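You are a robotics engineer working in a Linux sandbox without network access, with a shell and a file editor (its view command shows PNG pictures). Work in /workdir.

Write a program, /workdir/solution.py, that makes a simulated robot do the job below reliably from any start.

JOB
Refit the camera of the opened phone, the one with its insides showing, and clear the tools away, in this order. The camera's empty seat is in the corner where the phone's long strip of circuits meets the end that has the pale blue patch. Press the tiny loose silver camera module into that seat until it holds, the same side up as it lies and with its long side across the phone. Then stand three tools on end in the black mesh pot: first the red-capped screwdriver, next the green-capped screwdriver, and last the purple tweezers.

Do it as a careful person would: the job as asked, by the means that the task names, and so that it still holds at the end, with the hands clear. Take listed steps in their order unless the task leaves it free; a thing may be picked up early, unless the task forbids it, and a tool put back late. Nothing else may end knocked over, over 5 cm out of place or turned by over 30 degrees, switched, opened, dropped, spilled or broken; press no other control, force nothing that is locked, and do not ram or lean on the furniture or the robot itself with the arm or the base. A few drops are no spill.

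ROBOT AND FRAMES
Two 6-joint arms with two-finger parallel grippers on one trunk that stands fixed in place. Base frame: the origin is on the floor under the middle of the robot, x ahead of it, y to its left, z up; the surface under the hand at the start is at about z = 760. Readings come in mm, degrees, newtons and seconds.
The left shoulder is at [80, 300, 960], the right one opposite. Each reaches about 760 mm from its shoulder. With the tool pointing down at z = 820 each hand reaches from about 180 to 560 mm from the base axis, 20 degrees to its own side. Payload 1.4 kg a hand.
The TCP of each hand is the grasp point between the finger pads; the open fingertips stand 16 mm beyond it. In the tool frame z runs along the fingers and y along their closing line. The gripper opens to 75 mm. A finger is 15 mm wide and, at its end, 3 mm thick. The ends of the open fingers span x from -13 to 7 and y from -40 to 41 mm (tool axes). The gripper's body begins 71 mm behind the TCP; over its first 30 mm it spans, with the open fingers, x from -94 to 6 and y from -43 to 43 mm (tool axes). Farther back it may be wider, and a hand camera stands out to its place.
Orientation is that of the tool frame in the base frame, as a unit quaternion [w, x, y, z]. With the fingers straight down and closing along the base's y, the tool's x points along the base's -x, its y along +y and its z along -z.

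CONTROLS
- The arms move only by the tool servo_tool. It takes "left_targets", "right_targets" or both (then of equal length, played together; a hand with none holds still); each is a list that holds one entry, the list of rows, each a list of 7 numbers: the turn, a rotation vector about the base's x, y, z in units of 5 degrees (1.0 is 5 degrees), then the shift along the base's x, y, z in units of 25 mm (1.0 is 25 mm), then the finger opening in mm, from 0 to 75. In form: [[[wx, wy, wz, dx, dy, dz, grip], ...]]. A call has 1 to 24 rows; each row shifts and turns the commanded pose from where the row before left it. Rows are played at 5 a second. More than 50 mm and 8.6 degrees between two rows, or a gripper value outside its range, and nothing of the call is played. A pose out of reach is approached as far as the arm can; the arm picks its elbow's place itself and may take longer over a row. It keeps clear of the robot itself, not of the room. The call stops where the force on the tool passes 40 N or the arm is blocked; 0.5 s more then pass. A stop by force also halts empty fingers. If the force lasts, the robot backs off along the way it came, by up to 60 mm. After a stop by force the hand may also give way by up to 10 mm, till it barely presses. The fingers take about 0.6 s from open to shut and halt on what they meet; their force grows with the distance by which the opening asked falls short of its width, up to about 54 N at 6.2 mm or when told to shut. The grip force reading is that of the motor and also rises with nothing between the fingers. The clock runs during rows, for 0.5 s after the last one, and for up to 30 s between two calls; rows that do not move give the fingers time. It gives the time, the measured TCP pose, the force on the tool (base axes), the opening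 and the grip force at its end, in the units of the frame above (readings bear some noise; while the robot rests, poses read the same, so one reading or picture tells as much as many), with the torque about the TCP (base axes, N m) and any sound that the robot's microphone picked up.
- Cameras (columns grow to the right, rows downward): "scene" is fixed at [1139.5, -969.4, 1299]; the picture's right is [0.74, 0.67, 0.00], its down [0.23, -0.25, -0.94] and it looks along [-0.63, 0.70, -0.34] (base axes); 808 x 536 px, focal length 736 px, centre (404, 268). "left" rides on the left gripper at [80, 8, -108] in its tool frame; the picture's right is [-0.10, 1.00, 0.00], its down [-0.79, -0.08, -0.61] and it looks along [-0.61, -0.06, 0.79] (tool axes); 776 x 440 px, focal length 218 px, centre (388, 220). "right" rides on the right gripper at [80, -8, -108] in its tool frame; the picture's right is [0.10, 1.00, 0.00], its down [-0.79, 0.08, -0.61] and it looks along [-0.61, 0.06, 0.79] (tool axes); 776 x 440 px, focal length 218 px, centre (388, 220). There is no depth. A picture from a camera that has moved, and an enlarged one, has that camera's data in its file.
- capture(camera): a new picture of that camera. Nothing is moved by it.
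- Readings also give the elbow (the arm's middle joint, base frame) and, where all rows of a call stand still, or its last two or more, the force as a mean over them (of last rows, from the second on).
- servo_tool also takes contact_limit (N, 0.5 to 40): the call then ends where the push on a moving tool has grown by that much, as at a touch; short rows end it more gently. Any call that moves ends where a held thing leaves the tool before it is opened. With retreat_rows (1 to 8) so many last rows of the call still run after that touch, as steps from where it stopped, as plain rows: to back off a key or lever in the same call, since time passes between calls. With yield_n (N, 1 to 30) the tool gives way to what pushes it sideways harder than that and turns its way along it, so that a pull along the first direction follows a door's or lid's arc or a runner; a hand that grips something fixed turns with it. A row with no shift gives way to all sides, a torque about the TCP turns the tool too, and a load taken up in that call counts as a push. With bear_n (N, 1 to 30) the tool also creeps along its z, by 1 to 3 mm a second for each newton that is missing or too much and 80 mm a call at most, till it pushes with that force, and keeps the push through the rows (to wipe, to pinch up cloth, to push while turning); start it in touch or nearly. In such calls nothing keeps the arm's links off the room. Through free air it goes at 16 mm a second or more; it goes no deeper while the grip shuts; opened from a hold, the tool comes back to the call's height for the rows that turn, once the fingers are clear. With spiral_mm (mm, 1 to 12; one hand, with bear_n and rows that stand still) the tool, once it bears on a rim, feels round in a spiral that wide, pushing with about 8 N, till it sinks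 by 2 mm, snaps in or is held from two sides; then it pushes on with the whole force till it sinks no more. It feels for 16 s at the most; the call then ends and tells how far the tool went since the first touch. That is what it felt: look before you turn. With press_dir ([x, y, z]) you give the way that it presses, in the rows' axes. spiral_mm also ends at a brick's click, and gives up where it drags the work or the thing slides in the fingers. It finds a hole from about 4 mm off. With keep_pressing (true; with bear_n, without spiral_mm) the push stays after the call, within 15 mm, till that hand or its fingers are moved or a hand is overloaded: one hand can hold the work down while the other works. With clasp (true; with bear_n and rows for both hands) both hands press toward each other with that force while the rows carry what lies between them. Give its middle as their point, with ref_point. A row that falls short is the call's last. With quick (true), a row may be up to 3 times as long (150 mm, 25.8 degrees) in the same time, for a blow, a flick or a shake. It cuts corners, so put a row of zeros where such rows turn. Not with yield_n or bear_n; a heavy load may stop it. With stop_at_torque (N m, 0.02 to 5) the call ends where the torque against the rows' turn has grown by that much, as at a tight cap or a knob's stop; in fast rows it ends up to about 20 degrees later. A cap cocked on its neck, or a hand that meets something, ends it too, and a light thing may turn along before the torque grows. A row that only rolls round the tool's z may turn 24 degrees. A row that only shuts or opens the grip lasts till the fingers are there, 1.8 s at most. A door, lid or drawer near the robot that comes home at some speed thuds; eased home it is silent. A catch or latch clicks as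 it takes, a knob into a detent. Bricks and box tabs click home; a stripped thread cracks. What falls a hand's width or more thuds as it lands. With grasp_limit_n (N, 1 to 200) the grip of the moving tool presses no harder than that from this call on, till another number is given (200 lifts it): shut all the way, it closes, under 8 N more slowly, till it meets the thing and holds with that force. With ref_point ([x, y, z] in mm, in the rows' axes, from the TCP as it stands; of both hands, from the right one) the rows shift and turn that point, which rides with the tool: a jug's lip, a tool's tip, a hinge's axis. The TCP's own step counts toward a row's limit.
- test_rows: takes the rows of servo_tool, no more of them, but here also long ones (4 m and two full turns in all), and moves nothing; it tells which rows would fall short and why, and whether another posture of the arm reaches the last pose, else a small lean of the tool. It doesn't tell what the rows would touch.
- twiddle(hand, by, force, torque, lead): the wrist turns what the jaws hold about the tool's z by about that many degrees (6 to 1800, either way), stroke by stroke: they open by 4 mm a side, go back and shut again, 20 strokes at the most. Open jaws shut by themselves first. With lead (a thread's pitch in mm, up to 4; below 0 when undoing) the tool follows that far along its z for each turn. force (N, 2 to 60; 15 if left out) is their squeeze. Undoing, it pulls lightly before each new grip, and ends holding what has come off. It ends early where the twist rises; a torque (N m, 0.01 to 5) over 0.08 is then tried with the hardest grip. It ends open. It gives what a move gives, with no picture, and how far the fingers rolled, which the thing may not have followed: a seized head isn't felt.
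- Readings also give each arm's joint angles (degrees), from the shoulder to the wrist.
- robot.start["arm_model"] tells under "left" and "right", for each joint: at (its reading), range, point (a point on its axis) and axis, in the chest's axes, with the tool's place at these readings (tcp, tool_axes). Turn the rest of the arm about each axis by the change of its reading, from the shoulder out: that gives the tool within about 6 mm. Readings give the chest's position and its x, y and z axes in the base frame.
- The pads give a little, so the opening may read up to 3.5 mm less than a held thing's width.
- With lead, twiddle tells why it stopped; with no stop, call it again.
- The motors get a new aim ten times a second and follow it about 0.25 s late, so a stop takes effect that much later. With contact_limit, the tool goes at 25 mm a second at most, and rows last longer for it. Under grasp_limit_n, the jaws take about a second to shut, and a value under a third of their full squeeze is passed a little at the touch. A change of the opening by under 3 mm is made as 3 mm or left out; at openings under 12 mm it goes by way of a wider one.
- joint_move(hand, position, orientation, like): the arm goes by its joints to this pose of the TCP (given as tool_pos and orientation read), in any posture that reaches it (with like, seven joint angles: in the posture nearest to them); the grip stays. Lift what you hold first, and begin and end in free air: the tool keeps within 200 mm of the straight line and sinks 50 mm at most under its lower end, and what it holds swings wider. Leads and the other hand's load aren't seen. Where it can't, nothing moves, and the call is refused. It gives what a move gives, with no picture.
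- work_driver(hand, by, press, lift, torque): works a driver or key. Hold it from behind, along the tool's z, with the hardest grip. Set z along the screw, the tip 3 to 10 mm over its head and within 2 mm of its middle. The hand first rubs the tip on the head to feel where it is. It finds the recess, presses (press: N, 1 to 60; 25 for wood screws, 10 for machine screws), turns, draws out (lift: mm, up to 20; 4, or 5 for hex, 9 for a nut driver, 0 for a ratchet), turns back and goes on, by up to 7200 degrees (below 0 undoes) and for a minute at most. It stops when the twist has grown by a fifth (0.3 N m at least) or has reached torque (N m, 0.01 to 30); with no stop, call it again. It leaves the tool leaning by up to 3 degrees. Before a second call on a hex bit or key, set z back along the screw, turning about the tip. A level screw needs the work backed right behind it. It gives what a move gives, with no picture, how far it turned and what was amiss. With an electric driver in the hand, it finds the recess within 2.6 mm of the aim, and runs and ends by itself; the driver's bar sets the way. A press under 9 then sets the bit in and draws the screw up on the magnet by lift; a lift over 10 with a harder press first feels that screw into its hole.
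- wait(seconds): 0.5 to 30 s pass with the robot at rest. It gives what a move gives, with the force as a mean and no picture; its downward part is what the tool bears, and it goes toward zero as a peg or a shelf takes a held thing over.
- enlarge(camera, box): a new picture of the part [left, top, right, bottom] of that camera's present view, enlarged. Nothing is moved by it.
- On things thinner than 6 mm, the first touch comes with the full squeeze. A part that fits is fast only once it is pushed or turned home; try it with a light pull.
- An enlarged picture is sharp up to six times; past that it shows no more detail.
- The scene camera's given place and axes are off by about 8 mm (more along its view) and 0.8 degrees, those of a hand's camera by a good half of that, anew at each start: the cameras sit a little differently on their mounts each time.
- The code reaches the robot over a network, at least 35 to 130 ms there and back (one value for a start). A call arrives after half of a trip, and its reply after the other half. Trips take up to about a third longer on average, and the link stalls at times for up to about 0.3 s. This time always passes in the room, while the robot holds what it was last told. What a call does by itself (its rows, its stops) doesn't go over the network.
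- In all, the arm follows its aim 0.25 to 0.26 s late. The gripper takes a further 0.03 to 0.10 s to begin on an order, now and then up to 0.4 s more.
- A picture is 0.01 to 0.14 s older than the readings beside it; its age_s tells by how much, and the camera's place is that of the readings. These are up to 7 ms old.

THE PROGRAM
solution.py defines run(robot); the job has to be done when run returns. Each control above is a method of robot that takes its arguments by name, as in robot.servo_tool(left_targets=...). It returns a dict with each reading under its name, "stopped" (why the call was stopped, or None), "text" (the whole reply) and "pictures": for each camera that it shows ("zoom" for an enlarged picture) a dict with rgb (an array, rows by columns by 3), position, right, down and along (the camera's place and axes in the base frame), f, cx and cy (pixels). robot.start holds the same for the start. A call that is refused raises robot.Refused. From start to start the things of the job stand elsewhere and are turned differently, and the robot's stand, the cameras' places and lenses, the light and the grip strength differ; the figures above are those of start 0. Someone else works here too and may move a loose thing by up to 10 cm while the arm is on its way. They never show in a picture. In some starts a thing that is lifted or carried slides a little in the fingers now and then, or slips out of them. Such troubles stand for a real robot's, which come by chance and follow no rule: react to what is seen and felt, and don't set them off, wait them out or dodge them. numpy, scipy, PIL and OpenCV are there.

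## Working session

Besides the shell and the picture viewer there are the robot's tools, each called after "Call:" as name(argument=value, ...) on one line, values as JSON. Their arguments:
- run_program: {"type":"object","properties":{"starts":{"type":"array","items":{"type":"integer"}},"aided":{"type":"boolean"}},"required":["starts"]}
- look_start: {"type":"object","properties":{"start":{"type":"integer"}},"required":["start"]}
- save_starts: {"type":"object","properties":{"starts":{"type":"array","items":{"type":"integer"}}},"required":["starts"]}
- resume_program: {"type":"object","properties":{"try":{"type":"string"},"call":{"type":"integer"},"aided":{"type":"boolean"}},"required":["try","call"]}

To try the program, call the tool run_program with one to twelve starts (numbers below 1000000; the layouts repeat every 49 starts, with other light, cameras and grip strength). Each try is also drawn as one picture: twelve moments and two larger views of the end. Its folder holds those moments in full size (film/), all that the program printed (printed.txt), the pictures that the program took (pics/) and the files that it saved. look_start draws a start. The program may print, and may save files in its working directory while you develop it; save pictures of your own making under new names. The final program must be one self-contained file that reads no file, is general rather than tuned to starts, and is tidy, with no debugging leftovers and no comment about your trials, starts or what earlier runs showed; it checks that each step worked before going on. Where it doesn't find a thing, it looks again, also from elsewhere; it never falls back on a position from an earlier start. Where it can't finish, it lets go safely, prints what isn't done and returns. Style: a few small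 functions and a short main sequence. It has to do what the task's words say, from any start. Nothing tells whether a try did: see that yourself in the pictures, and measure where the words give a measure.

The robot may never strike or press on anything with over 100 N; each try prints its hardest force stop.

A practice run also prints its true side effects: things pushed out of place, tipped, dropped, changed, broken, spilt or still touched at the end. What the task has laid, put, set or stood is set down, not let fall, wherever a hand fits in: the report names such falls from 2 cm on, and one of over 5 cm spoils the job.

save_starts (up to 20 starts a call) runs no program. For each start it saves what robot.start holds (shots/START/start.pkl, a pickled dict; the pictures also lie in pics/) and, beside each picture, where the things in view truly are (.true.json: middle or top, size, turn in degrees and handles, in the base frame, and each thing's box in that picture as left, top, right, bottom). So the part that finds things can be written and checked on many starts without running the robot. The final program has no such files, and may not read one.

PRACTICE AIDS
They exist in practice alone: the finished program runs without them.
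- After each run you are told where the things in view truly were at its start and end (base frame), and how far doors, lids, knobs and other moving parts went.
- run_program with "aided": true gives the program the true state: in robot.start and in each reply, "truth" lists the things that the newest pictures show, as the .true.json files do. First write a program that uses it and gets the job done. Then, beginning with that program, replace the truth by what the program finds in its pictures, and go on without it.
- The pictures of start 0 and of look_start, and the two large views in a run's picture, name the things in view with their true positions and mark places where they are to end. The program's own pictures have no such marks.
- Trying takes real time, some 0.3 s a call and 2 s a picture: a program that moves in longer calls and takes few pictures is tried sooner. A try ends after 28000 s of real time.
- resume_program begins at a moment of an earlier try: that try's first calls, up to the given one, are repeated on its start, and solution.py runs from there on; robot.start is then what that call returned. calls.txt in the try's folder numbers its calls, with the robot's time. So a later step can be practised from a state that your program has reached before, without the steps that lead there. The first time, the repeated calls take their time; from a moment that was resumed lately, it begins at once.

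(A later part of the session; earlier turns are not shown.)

View /workdir/runs/041_start308/film.png

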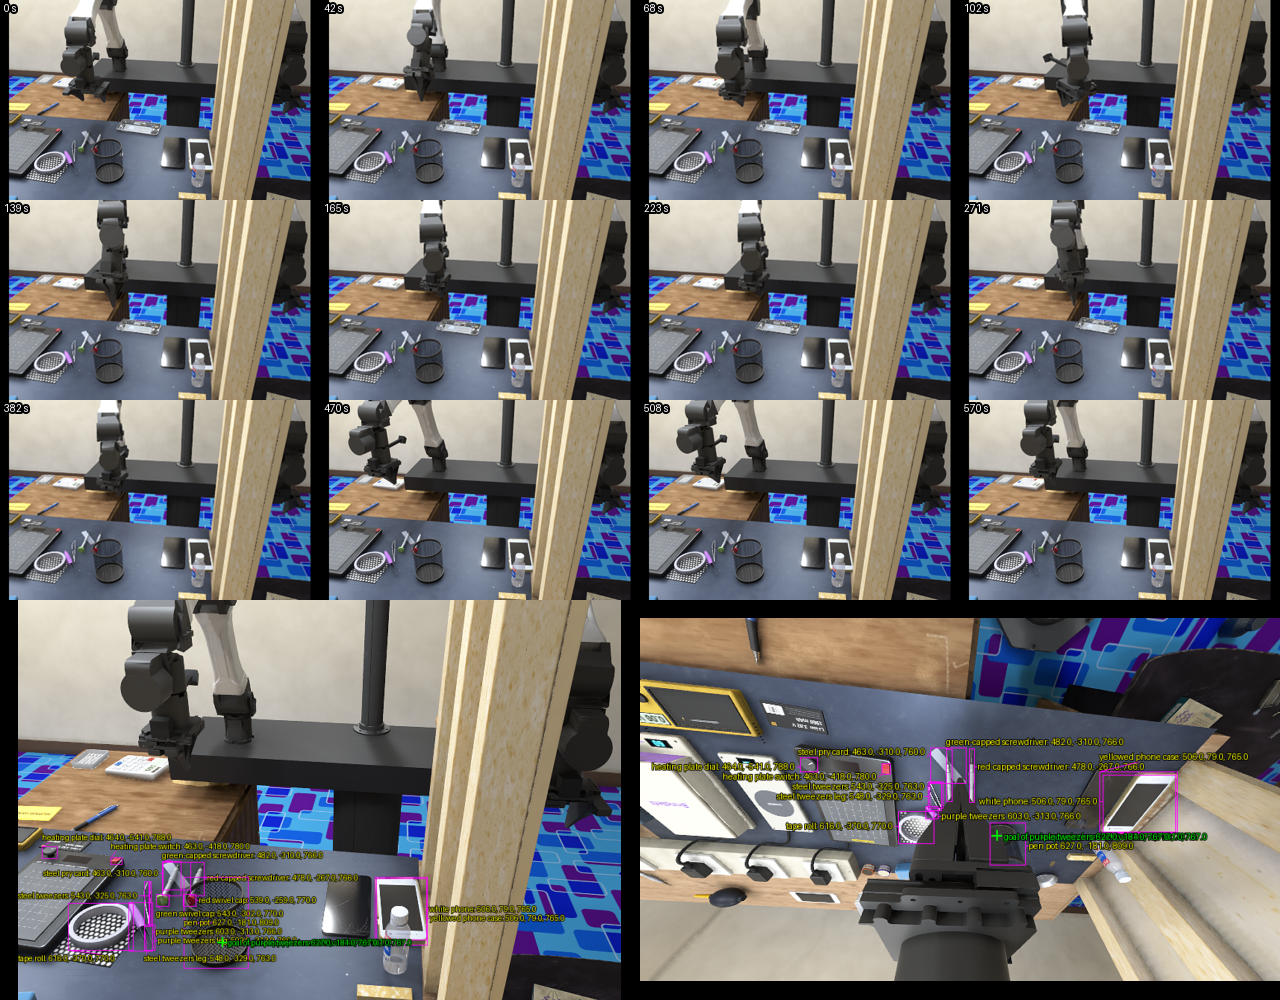

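```bash
cd /workdir && wc -l src/*.py && cat src/a_geometry.py src/b_arm.py
```

```text
  123 src/a_geometry.py
  219 src/b_arm.py
   88 src/c_calibrate.py
  140 src/d_find.py
   26 src/dev.py
  305 src/e_bench.py
  286 src/f_job.py
 1187 total
"""Refit the phone's camera module, then stand three tools in the mesh pot (right arm only).

The arm first calibrates itself from pictures of its hand camera. Each step then starts from new pictures of the bench,
finds its things by drawn templates, plans a grip that clears the pot and the wall, and is repeated until it is seen
(or, for the module, heard) to be done. Poses are 4 x 4 matrices in the base frame (mm); angles are in degrees.
"""
from collections import namedtuple
from contextlib import suppress
from functools import cache, lru_cache, partial
from itertools import product

import cv2
import numpy as np
from scipy.ndimage import maximum_filter
from scipy.optimize import least_squares, minimize
from scipy.spatial import ConvexHull
from scipy.spatial.transform import Rotation

TABLE = 760.0
MIDDLE = np.array([480.0, -250.0, TABLE])
UP = np.array([0.0, 0.0, 1.0])

# The arm: base of the first joint, link lengths, wrist centre to TCP, joint ranges.
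ARM_BASE = np.array([60.0, -300.0, 960.0])
SHOULDER, UPPER_ARM, FOREARM, WRIST, ELBOW_ZERO = 20.0, 264.0, 252.3, 74.0, 13.75
WRIST_TO_TCP = np.array([44.0, 0.0, 166.4])
JOINT_RANGE = np.array([[-148, -88, 20, -88, 2, -118], [173, 118, 175, 88, 178, 118]])


class Failed(Exception):
    """A step did not work."""


class Unseen(Failed):
    """A picture does not show what it should."""


class Stopped(Failed):
    """The robot ended a move early."""


# ---------------------------------------------------------------- geometry

def turn(axes, angles):
    return Rotation.from_euler(axes, angles, degrees=True).as_matrix()


def pose(position, rotation=np.eye(3)):
    matrix = np.eye(4)
    matrix[:3, :3], matrix[:3, 3] = rotation, position
    return matrix


def apply(matrix, points):
    return np.asarray(points, float) @ matrix[:3, :3].T + matrix[:3, 3]


def shifted(matrix, by):
    return pose(by) @ matrix


def pointing(yaw=0.0, pitch=0.0, lean=0.0):
    """Fingers down, then pitched forward (away from the camera), leant sideways and turned by yaw."""
    return turn("ZXY", [yaw, lean, 180 - pitch])


def yaw_of(matrix):
    return np.degrees(np.arctan2(matrix[1, 0], matrix[0, 0]))


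def bearing_of(place):
    """The direction in which the arm reaches out to the place."""
    return np.degrees(np.arctan2(place[1, 3] - ARM_BASE[1], place[0, 3] - ARM_BASE[0]))


def joints_of(tool):
    """Joint angles for a pose of the TCP; where the arm is too short, the elbow's is out of range."""
    x, _, z = tool[:3, :3].T
    wrist = apply(tool, -WRIST_TO_TCP) - ARM_BASE
    swing = np.arctan2(wrist[1], wrist[0])
    out, side = np.array([np.cos(swing), np.sin(swing), 0]), np.array([-np.sin(swing), np.cos(swing), 0])
    pitch = np.arctan2(z @ out, -z[2])
    reach = wrist @ out - SHOULDER - WRIST * np.sin(pitch)
    height = wrist[2] + WRIST * np.cos(pitch)
    cos_bend = (reach ** 2 + height ** 2 - UPPER_ARM ** 2 - FOREARM ** 2) / (2 * UPPER_ARM * FOREARM)
    bend = np.arccos(np.clip(cos_bend, -1, 1))
    lift = np.arctan2(reach, height) - np.arctan2(FOREARM * np.sin(bend), UPPER_ARM + FOREARM * np.cos(bend))
    elbow = bend + np.radians(ELBOW_ZERO)
    back = -out * np.cos(pitch) - UP * np.sin(pitch)
    roll = np.arctan2(np.cross(back, x) @ z, back @ x)
    return np.degrees([swing, lift, elbow, np.pi - lift - elbow - pitch, np.arccos(np.clip(z @ side, -1, 1)), roll])


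def pose_of(joints):
    swing, lift, elbow, flex, side, roll = joints
    pitch = 180 - lift - elbow - flex
    wrist = (turn("y", lift) @ UP * UPPER_ARM + turn("y", lift + elbow - ELBOW_ZERO) @ UP * FOREARM
             - turn("y", -pitch) @ UP * WRIST + [SHOULDER, 0, 0])
    rotation = turn("ZY", [swing, 180 - pitch]) @ turn("XZ", [side - 90, roll])
    return pose(ARM_BASE + turn("z", swing) @ wrist + rotation @ WRIST_TO_TCP, rotation)


def reachable(tool, margin=2.0):
    joints = joints_of(tool)
    return bool(np.all(joints > JOINT_RANGE[0] + margin) and np.all(joints < JOINT_RANGE[1] - margin))


def spin_between(start, goal):
    """The turn about the vertical from one pose of the hand to another, the way round that the wrist allows."""
    spin, by_joints = yaw_of(goal @ np.linalg.inv(start)), (joints_of(goal) - joints_of(start)) @ [1, 0, 0, 0, 0, -1]
    return spin + 360 * round((by_joints - spin) / 360)


def way(start, goal, step=25.0):
    """Poses up to the goal: the TCP on a straight line, the wrist turning by the way its joints allow."""
    first, last, shift = joints_of(start), joints_of(goal), goal[:3, 3] - start[:3, 3]
    count = int(max(np.linalg.norm(shift) / step, np.abs(last - first).sum() / 7)) + 1
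    shares = np.arange(1, count + 1) / count
    by_joints = [pose_of(first + share * (last - first)) for share in shares]
    straight = [pose(start[:3, 3] + share * shift, on_way[:3, :3]) for share, on_way in zip(shares, by_joints)]
    return straight if all(reachable(on_way, 0.5) for on_way in straight) else by_joints


# ---------------------------------------------------------------- the arm and its camera

CAMERA_MOUNT = pose([79.8, -7.7, -107.8], turn("ZYX", [84.4, 0.0, -37.7]))
JOINT_PLAY = np.array([0.16, 0.03, 0.01, 0.01, 0.05, 0.035])
# Spread of the errors that calibrate() finds: five joint zeros, camera shift, camera turn, wrist sag.
ERROR_SPREAD = np.array([1.0, 1.0, 2.0, 2.0, 2.5, 3.5, 3.5, 3.5, 0.4, 0.4, 0.4, 0.1])


@cache
def hand_parts(opening):
    """Corners of the hand's convex parts in the tool frame: fingers, finger roots, body, motor, camera."""
    def prism(outline, side):
        return [(x, side * (opening / 2 + y), z) for x, z, thick in outline for y in (0, thick)]

    def box(xs, ys, zs):
        return [(x, y, z) for x in xs for y in ys for z in zs]

    blade = [(6, 16, 3), (-8, 16, 3), (-13, 4, 6), (-52, -40, 18), (-52, -66, 26), (8, -66, 26), (7, 0, 8)]
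    root = [(-52, -40, 18), (-92, -52, 26), (-92, -66, 26), (-52, -66, 26)]
    camera = [turn("y", angle) @ [21, y, 0] + [80, -8, -112] for angle in range(0, 360, 45) for y in (-16, 16)]
    return [np.array(part, float) for part in (
        prism(blade, 1), prism(blade, -1), prism(root, 1), prism(root, -1), box((-94, 6), (-45, 45), (-90, -66)),
        box((-90, -12), (-32, 32), (-200, -90)), camera)]


class View:
    """A picture of the hand's camera, with the joint angles at which it was taken."""

    def __init__(self, arm, picture):
        self.arm, self.rgb, self.joints, self.opening = arm, picture["rgb"], arm.joints + arm.play, arm.opening
        focal, column, row = picture["f"], picture["cx"] - 0.5, picture["cy"] - 0.5
        self.lens = np.array([[focal, 0, column], [0, focal, row], [0, 0, 1]])

    def camera(self):
        return self.arm.tool_at(self.joints) @ self.arm.mount()

    def pixels(self, points):
        seen = apply(np.linalg.inv(self.camera()), points) @ self.lens.T
        return seen[..., :2] / np.maximum(seen[..., 2:], 1e-3)

    def parts_in_view(self):
        return [apply(self.arm.tool_at(self.joints), np.maximum(part, -140)) for part in hand_parts(self.opening)[:-1]]

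    @lru_cache(32)
    def clear_of_robot(self, margin):
        mask = np.full(self.rgb.shape[:2], 255, np.uint8)
        for part in self.parts_in_view():
            cv2.fillConvexPoly(mask, cv2.convexHull(self.pixels(part).clip(-1e4, 1e4).astype(np.int32)), 0)
        return cv2.erode(mask, np.ones((3, 3)), iterations=max(1, round(margin * self.lens[0, 0] / 130)))

    def sample(self, grid, margin=2.0):
        """The colours seen at a grid of points; nan where the robot hides them or they are out of view."""
        where = self.pixels(grid).astype(np.float32)
        colours = cv2.remap(self.rgb, where, None, cv2.INTER_LINEAR).astype(np.float32)
        colours[cv2.remap(self.clear_of_robot(margin), where, None, cv2.INTER_NEAREST) == 0] = np.nan
        return colours


class SceneView(View):
    """A new picture of the fixed camera."""

    def __init__(self, arm):
        self.picture = arm.robot.capture(camera="scene")["pictures"]["scene"]
        super().__init__(arm, self.picture)

    def camera(self):
        return pose(self.picture["position"], np.transpose([self.picture[axis] for axis in ("right", "down", "along")]))

    def parts_in_view(self):
        tool, (swing, lift) = self.arm.tool_at(self.joints), self.joints[:2]
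        elbow = ARM_BASE + turn("ZY", [swing, lift]) @ UP * UPPER_ARM
        wrist = apply(tool, -WRIST_TO_TCP - [[0, 0, WRIST], [0, 0, 0]])
        return [[ARM_BASE, elbow], [elbow, *wrist], *(apply(tool, part) for part in hand_parts(self.opening))]


class Arm:
    """The right arm, moved and read in true poses rather than in the motors' readings."""

    def __init__(self, robot):
        self.robot, self.errors, self.stand = robot, np.zeros(len(ERROR_SPREAD)), np.eye(4)
        self.joints, self.play, self.grip, self.heard, self.stopped_at = None, np.zeros(6), 75.0, "", None
        self.note(robot.start)

    def note(self, reply):
        w, x, y, z = reply["right_orientation"]
        self.reading = pose(reply["right_tool_pos"], Rotation.from_quat([x, y, z, w]).as_matrix())
        joints = joints_of(self.reading)
        if self.joints is not None:
            self.play = np.clip(self.play - (joints - self.joints), -JOINT_PLAY, JOINT_PLAY)
        self.joints, self.opening = joints, reply["right_gripper_width"]
        self.clock, self.reply = reply["clock"], reply  #D
        self.heard += " ".join(line for line in reply["text"].splitlines() if line.startswith("heard"))

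    def joint_errors(self, joints):
        """What the joints' zeros and the arm's weight add to the angles that the motors read."""
        _, lift, elbow, flex, side, _ = np.radians(joints)
        pitch = np.pi - lift - elbow - flex
        hand = np.sin(pitch) * (1.0 + 0.55 * np.sin(side))
        forearm = hand + 5.8 * np.sin(lift + elbow - np.radians(ELBOW_ZERO))
        sag = np.array([0, 0.04 * (forearm + 9.2 * np.sin(lift)), 0.02 * forearm,
                        0.33 * hand + 0.1 * np.tanh(30 * hand), 0.6 * np.cos(pitch) * np.cos(side), 0])
        return np.r_[0, self.errors[:5]] + sag * (1 + self.errors[11])

    def tool_at(self, joints):
        return self.stand @ pose_of(joints + self.joint_errors(joints))

    def tool(self):
        return self.tool_at(self.joints + self.play)

    def mount(self):
        return CAMERA_MOUNT @ pose(self.errors[5:8], turn("xyz", self.errors[8:11]))

    def reading_for(self, tool):
        joints = joints_of(np.linalg.inv(self.stand) @ tool)
        return pose_of(joints - self.joint_errors(joints))

    def reaches(self, tool, margin=3.0):
        return reachable(np.linalg.inv(self.stand) @ tool, 0.0) and reachable(self.reading_for(tool), margin)

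    def holding(self):
        return self.grip == 0 and self.opening > 1.5

    def play_rows(self, steps, **options):
        """Play steps of (turn in degrees, shift in mm)."""
        rows = [[*(step[:3] / 5), *(step[3:] / 25), self.grip] for step in np.array(steps, float)]
        for first in range(0, len(rows), 24):
            reply = self.robot.servo_tool(right_targets=[np.array(rows[first:first + 24]).tolist()], **options)
            self.note(reply)
            if reply["stopped"]:
                self.note(self.robot.wait(seconds=1.0))
                self.stopped_at = self.tool()
                raise Stopped(reply["stopped"].split(";")[0])

    def follow(self, readings, **options):
        """Play a path, with a new call wherever the first joint turns back, so as to keep track of its play."""
        path = [self.reading, *readings]
        steps = [np.r_[Rotation.from_matrix(b[:3, :3] @ a[:3, :3].T).as_rotvec(degrees=True), b[:3, 3] - a[:3, 3]]
                 for a, b in zip(path, readings)]
        leftward = np.diff([joints_of(reading)[0] for reading in path]) > 0
        for leg in np.split(np.array(steps), np.flatnonzero(np.diff(leftward)) + 1):
            self.play_rows(leg, **options)

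    def move(self, *tools, step=25.0, **options):
        """Go through the poses without a stop."""
        if not all(self.reaches(tool, 0.5) for tool in tools):
            raise Failed("a pose is out of reach")
        stops = [self.reading, *map(self.reading_for, tools)]
        self.follow([on_way for start, goal in zip(stops, stops[1:]) for on_way in way(start, goal, step)], **options)

    def settle(self, tool, within, tries=12, **options):
        """Come to rest at a pose despite the joints' friction."""
        for attempt in range(tries):
            now = self.tool()
            miss = tool[:3, 3] - now[:3, 3]
            askew = Rotation.from_matrix(tool[:3, :3] @ now[:3, :3].T).magnitude() > np.radians(1.5 + within / 4)
            log("   settle", within, attempt, miss, askew) if within < 2 else 0  #D
            if not askew and np.linalg.norm(miss * [1, 1, 0.4]) < within * (1 + attempt / 12):
                return
            if askew or np.linalg.norm(miss) > 6:
                self.move(tool, step=25.0 if within > 5 else 12.0, **options)
            else:
                self.nudge(miss)

    def nudge(self, by):
        """A small shift by the three big joints alone, since the wrist's joints move in jerks."""
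        rates = [(pose_of(self.joints + 0.1 * unit) - self.reading)[:3, 3] / 0.1 for unit in np.eye(6)[:3]]
        self.follow([pose_of(self.joints + np.r_[np.linalg.solve(np.transpose(rates), by), 0, 0, 0])])

    def touch(self, tool):
        """Come down on a surface near the pose, in steps so as not to drift aside, and return the miss."""
        self.settle(shifted(tool, 9 * UP), 1.5, 5)
        for _ in range(5):
            miss = (tool - self.tool())[:3, 3]
            log("   step", -miss, self.reply["right_wrist_force"])  #D
            if miss[2] > -2.5:
                break
            self.nudge([*miss[:2], -2.5])
        self.bear(3)
        log("touch", (self.tool() - tool)[:3, 3])  #D
        return (self.tool() - tool)[:3, 3]

    def bear(self, force, rows=6, wipe=(0, 0)):
        """Creep down until the fingertips push with this force, and wipe by that much a row."""
        self.play_rows([[0, 0, 0, *wipe, 0]] * rows, bear_n=force, press_dir=[0, 0, -1])
        log("   bear", force, "tip", apply(self.tool(), [0, 0, 16]), "w", self.opening, self.reply["right_wrist_force"], odd(self.reply))  #D

    def set_grip(self, opening, **options):
        if opening != self.grip:
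            self.grip = float(opening)
            self.play_rows(np.zeros((3, 6)), **options)

    def look(self, at=None, zoom=1.0):
        """A picture from the hand's camera once the arm rests, enlarged about the point `at` if that is given."""
        for _ in range(6):
            before = self.joints
            self.note(self.robot.wait(seconds=0.5))
            log("   still moving", self.joints - before) if np.abs(self.joints - before).max() >= 0.2 else 0  #D
            if np.abs(self.joints - before).max() < 0.2:
                break
        if at is None:
            return View(self, self.robot.capture(camera="right")["pictures"]["right"])
        whole = View(self, self.robot.start["pictures"]["right"])
        size = np.array(whole.rgb.shape[1::-1])
        corner = np.clip(whole.pixels(at) - size / zoom / 2, 0, size - size / zoom - 0.01)
        reply = self.robot.enlarge(camera="right", box=[*corner.tolist(), *(corner + size / zoom).tolist()])
        return View(self, reply["pictures"]["zoom"])


def level_grid(centre, half, step, yaw=0.0):
    """Points of a level rectangle about centre; rows run along its x, columns along its y."""
    xs, ys = (step * np.arange(-round(h / step), round(h / step) + 1) for h in np.broadcast_to(half, 2))
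    return apply(pose(centre, turn("z", yaw)), np.stack(np.meshgrid(xs, ys, [0.0], indexing="ij"), -1)[:, :, 0])


@cache
def bench_grid(height, step=1.0):
    return level_grid(MIDDLE + height * UP, [280, 300], step)
```

```bash
cd /workdir && cat src/f_job.py
```

```text
# ---------------------------------------------------------------- taking and laying

def sight(arm, thing, place, hand):
    """The thing's exact pose, seen from just above `hand`, a pose in its frame."""
    arm.settle(place @ hand @ STAND_OFF, 3.0, 4)
    if thing.small:
        return confirm(arm.look(place[:3, 3], 5), LENSES if thing is MODULE else thing, place, 0.6)
    return confirm(arm.look(place[:3, 3], 1.4), thing, place, 0.45)


def pick(bench, place, grip):
    """Shut the fingers on the thing with their tips on the bench."""
    arm, thing = bench.arm, grip.thing
    arm.set_grip(grip.opening)
    bench.travel(bench.raised(place @ grip.tool @ STAND_OFF))
    bench.check_pot()
    with suppress(Unseen if thing.small else ()):
        place = sight(arm, thing, place, grip.tool)
    higher = arm.touch(place @ grip.tool)[2]
    if higher > 10:
        raise Failed(f"a finger landed on something beside the {thing.name}")
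    bench.hold, bench.taken_at = grip._replace(tool=shifted(grip.tool, max(higher, 0) * UP)), place
    t0 = arm.tool()  #D
    arm.nudge(5 * UP)
    arm.set_grip(0, grasp_limit_n=5 if thing.small else 40)
    log("shut", arm.tool()[:3, 3] - t0[:3, 3], arm.opening)  #D
    if not arm.holding() or arm.opening > grip.width + 3:
        let_go(arm, 12, 25)
        raise Failed(f"the fingers missed the {thing.name}")
    bench.check_pot()


def let_go(arm, by, back):
    """Open the fingers a little and draw them back along their length."""
    arm.set_grip(arm.opening + by)
    arm.settle(arm.tool() @ pose([0, 0, -back]), 4.0, 4)


def lay(bench, spot):
    """Set what the hand holds down on the bench."""
    tool = spot @ bench.hold.tool
    bench.carry(tool)
    bench.arm.touch(tool)
    let_go(bench.arm, 10, 25)


def put_down(bench):
    """Lay what the hand still holds on a bare spot near where it was taken, or else back in its place."""
    if bench.pot_moved():
        bench.look_over()
    thing, spot = bench.hold.thing, bench.taken_at
    onward = partial(regrip_cost, bench, [(grip, spot) for grip in grips_of(thing)])
    with suppress(Failed):
        _, spot = plan_laying(bench, thing, spot, [(0, bench.hold)], onward)
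    lay(bench, spot)


def take(bench, thing, place, goals, flat=True):
    """Take the thing for one of the goals and return that goal; None if it was only laid ready for a better grip."""
    bench.mark(thing, place)
    grip, goal, direct = plan(bench, thing, place, goals, flat)
    log("grip", fmt(grip.tool), grip[2:-1], "goal", fmt(goal), direct)  #D
    pick(bench, place, grip)
    return goal if direct else lay(bench, goal)


# ---------------------------------------------------------------- the camera module

def seek(bench, view, face, centre):
    """The pose and score of what looks most like this face of the module, on whatever it may lie."""
    found, score = locate([view], face, centre, 70)
    ground = (bench.height_at(level_grid(found[:3, 3], (7, 4), 1.0, yaw_of(found))) % CLUTTER).mean()
    log("seek module", face is BACK, fmt(found), score, ground)  #D
    return locate([view], face, np.r_[found[:2, 3], TABLE + ground + face.height], 6)[0], score


def find_module(bench, phone):
    """The side of the module that is up (MODULE or BACK), its pose, and whether it lies flat on the bare mat."""
    module, score = locate(bench.views, MODULE)
    log("find module", fmt(module), score)  #D
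    if score > MODULE.least and bench.height_at(module[:3, 3], 8) % CLUTTER == 0:
        return MODULE, module, True
    spots, backs = (phone @ SEAT_IN_PHONE, bench.arm.stopped_at, module, phone, bench.taken_at), []
    for spot in (spot for spot in spots if spot is not None):
        centre = np.r_[spot[:2, 3], TABLE + 5]
        bench.travel(bench.raised(pose(centre, pointing(bearing_of(spot) + bench.chance.uniform(-60, 60)))))
        view = bench.arm.look(centre, 3)
        dump([view], "seek")  #D
        module, score = seek(bench, view, LENSES, centre)
        if score > LENSES.least:
            return MODULE, module, False
        backs.append(seek(bench, view, BACK, centre))
    module, score = max(backs, key=lambda back: back[1])
    if score < BACK.least:
        raise Failed("the camera module is not to be seen")
    return BACK, module, False


def turn_over(bench, module):
    """Lay a module that has fallen on its face on a bare spot; tip it onto its edge there, and on till it lies flat."""
    bench.mark(BACK, module)
    arm, first = bench.arm, first_grips(bench, BACK, module, False)
    grip, spot = plan_laying(bench, BACK, module, first, partial(tipping_cost, bench))
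    log("turn over", fmt(grip.tool), grip[2:-1], "at", fmt(spot))  #D
    pick(bench, module, grip)
    lay(bench, spot)
    for _ in range(4):
        pick(bench, spot, TIPPING)
        spot = bench.taken_at
        for tool in (arm.tool(), spot @ TIPPED):
            arm.settle(shifted(tool, 18 * UP), 4.0, 3)
        arm.touch(spot @ TIPPED)
        let_go(arm, 10, 25)
        view = arm.look(spot[:3, 3], 4)
        dump([view], "tipped")  #D
        log("tipped", [locate([view], face, spot[:3, 3], 12)[1] for face in (LENSES, BACK)])  #D
        if any(locate([view], face, spot[:3, 3], 12)[1] > 0.66 for face in (LENSES, BACK)):
            return


def lies_in(module, seat):
    """Whether the module lies in the seat's narrow bay, where it can be slid home but not taken."""
    off = np.linalg.inv(seat) @ module
    log("module in seat", fmt(off))  #D
    return abs(off[0, 3]) < 7 and abs(off[1, 3]) < 3.5 and abs(off[1, 0]) < 0.3


def module_in(arm, seat):
    """Where the module lies; it has to be in the seat."""
    module = confirm(arm.look(seat[:3, 3], 5), LENSES, shifted(seat, MODULE.height * UP), 0.6)
    if not lies_in(module, seat):
        raise Failed("the camera module has missed its seat")
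    return module


def drop_in_seat(bench, goal):
    """Line the module up with the seat, both seen in one picture, let it go just over it and return the seat."""
    arm, over_seat = bench.arm, UP * (goal[2, 3] - TABLE - SEAT.height)
    beside = bench.raised(goal @ bench.hold.tool @ BESIDE, TABLE + 15)
    bench.carry(beside)
    arm.settle(beside, 2.5, 4)
    view = arm.look(goal[:3, 3], 4)
    seat = confirm(view, SEAT, shifted(goal, -over_seat), 0.6, 6.0)
    module = confirm(view, LENSES, arm.tool() @ np.linalg.inv(bench.hold.tool), 0.6)
    tool = shifted(seat, over_seat) @ np.linalg.inv(module) @ arm.tool()
    arm.settle(shifted(tool, 6 * UP), 1.5, 4)
    arm.settle(tool, 0.5, 20)
    log("drop miss", (arm.tool() - tool)[:3, 3], "dir", tool[:2, 0])  #D
    let_go(arm, 6, 36)
    return seat


def slide(arm, by):
    """Drag the module under the fingertips until they have gone a little farther than that, or it snaps in."""
    start, direction = arm.tool()[:2, 3], by / np.linalg.norm(by)
    for _ in range(6):
        if "snap" not in arm.heard and (arm.tool()[:2, 3] - start) @ direction < np.linalg.norm(by) + 2:
            arm.bear(1, 5, wipe=1.5 * direction)


def press(bench, module, seat):
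    """Press the module home with the shut fingertips, whose narrow side must face the phone's end wall."""
    arm = bench.arm
    choice = cheapest(bench, [(hand_cost(bench, module, grip._replace(opening=0)) + abs(grip.pitch), grip)
                              for grip in grips_of(MODULE) if grip.width == 10])
    if not choice:
        raise Failed("the hand has no room to press the module")
    hand = shifted(choice[1].tool, MODULE.height * UP)
    log("press", fmt(module @ hand), choice[1].pitch)  #D
    arm.set_grip(0)
    bench.travel(module @ hand @ STAND_OFF)
    if np.linalg.norm(arm.touch(sight(arm, MODULE, module, hand) @ hand)[:2]) > 3.5:
        raise Failed("the fingertips came down beside the camera module")
    for force in (10, 18, 30):
        arm.bear(force, 10)
        if "snap" in arm.heard and force > 10:
            break
    arm.bear(1, 12)
    snapped = "snap" in arm.heard
    slide(arm, (seat - module)[:2, 3])
    arm.settle(module @ hand @ STAND_OFF, 4.0, 5)
    if not snapped:
        raise Failed("the camera module has not snapped in")
    confirm(arm.look(module[:3, 3], 5), LENSES, module, 0.6)


def refit_camera(bench):
    """True once the module has snapped into its seat; False if it was only turned over or laid ready."""
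    bench.look_over()
    phone = bench.find(PHONE)
    bench.mark(PHONE, phone)
    (side, module, flat), seat = find_module(bench, phone), phone @ SEAT_IN_PHONE
    if side is BACK:
        turn_over(bench, module)
        return False
    if not lies_in(module, seat):
        goal = take(bench, MODULE, module, [(0, seat @ pose(9 * UP, turn("z", spin))) for spin in (0, 180)], flat)
        if goal is None:
            return False
        module = module_in(bench.arm, drop_in_seat(bench, goal))
    press(bench, module, seat)
    return True


# ---------------------------------------------------------------- the tools

def places_in_pot(bench, lean):
    """(cost, pose) of a tool just over the pot's floor, tip down, leaning away from the hand and best to that side."""
    return [(abs(side - lean) / 5 + (height + inward) / 3,
             pose([*bench.pot[:2, 3], POT_FLOOR + height], turn("z", bearing_of(bench.pot) + side + 180))
             @ pose([inward, 0, 0], turn("y", 90 - tilt)) @ pose([-63, 0, 0]))
            for side, tilt, height, inward in product(range(-40, 41, 20), (16, 20, 26), (8, 14), (8, 15))]


def lower_into_pot(bench, goal):
    """Let the held tool down into the pot, a little to the side where it catches on something, and let go."""
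    arm, tool = bench.arm, goal @ bench.hold.tool
    bench.travel(bench.raised(tool))
    arm.settle(bench.raised(tool), 3.0, 3)
    bench.check_pot()
    bench.level = POT_FLOOR + 145
    for aside in (0, 6, -6):
        with suppress(Stopped):
            for height in (25, 0):
                arm.settle(shifted(tool, height * UP + aside * tool[:3, 1]), 2.5, 2, contact_limit=10)
                log("lowered", height, arm.tool()[:3, 3] - tool[:3, 3], arm.opening, odd(arm.reply))  #D
        log("inserted", aside, arm.tool()[:3, 3] - tool[:3, 3], arm.opening, odd(arm.reply))  #D
        if not arm.holding():
            raise Failed("the tool has slipped from the fingers")
        bench.check_pot()
        if arm.tool()[2, 3] < tool[2, 3] + 8:
            return let_go(arm, 14, 35)
    raise Failed("the tool does not go into the pot")


def stand_in_pot(bench, thing, lean):
    """True once the tool is seen standing in the pot; until then, bring it one move nearer to that."""
    bench.look_over()
    if thing in bench.standing:
        return True
    goal = take(bench, thing, bench.find(thing), places_in_pot(bench, lean))
    if goal is not None:
        lower_into_pot(bench, goal)
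    return False


# ---------------------------------------------------------------- the job

def learn_arm(bench):
    views = survey(bench.arm)
    calibrate(bench.arm, views)
    dump(views, "survey")  #D
    return True


def withdraw(bench):
    bench.travel(bench.raised(pose([380, -300, 950], pointing())))
    return True


def keep_trying(bench, step, *details):
    """Repeat the step, each time with an empty hand, until it reports that it is done."""
    for _ in range(14):
        try:
            if bench.arm.holding():
                put_down(bench)
            if step(bench, *details):
                return True
        except (Failed, bench.arm.robot.Refused) as trouble:
            print(f"Trying again: {trouble}")
            log("TROUBLE", trouble, odd(bench.arm.reply), fmt(bench.arm.tool()), bench.arm.opening)  #D
    return False


def run(robot):
    bench = Bench(Arm(robot))
    start_log(bench.arm)  #D
    todo = [("calibrate the arm", learn_arm),
            ("refit the camera", refit_camera),
            ("stand the red-capped screwdriver in the pot", stand_in_pot, RED, 40),
            ("stand the green-capped screwdriver in the pot", stand_in_pot, GREEN, -40),
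            ("stand the purple tweezers in the pot", stand_in_pot, TWEEZERS, 0)]
    while todo and keep_trying(bench, *todo[0][1:]):
        todo.pop(0)
    keep_trying(bench, withdraw)
    print("Not done: " + "; ".join(step[0] for step in todo) if todo else "The job is done.")
```

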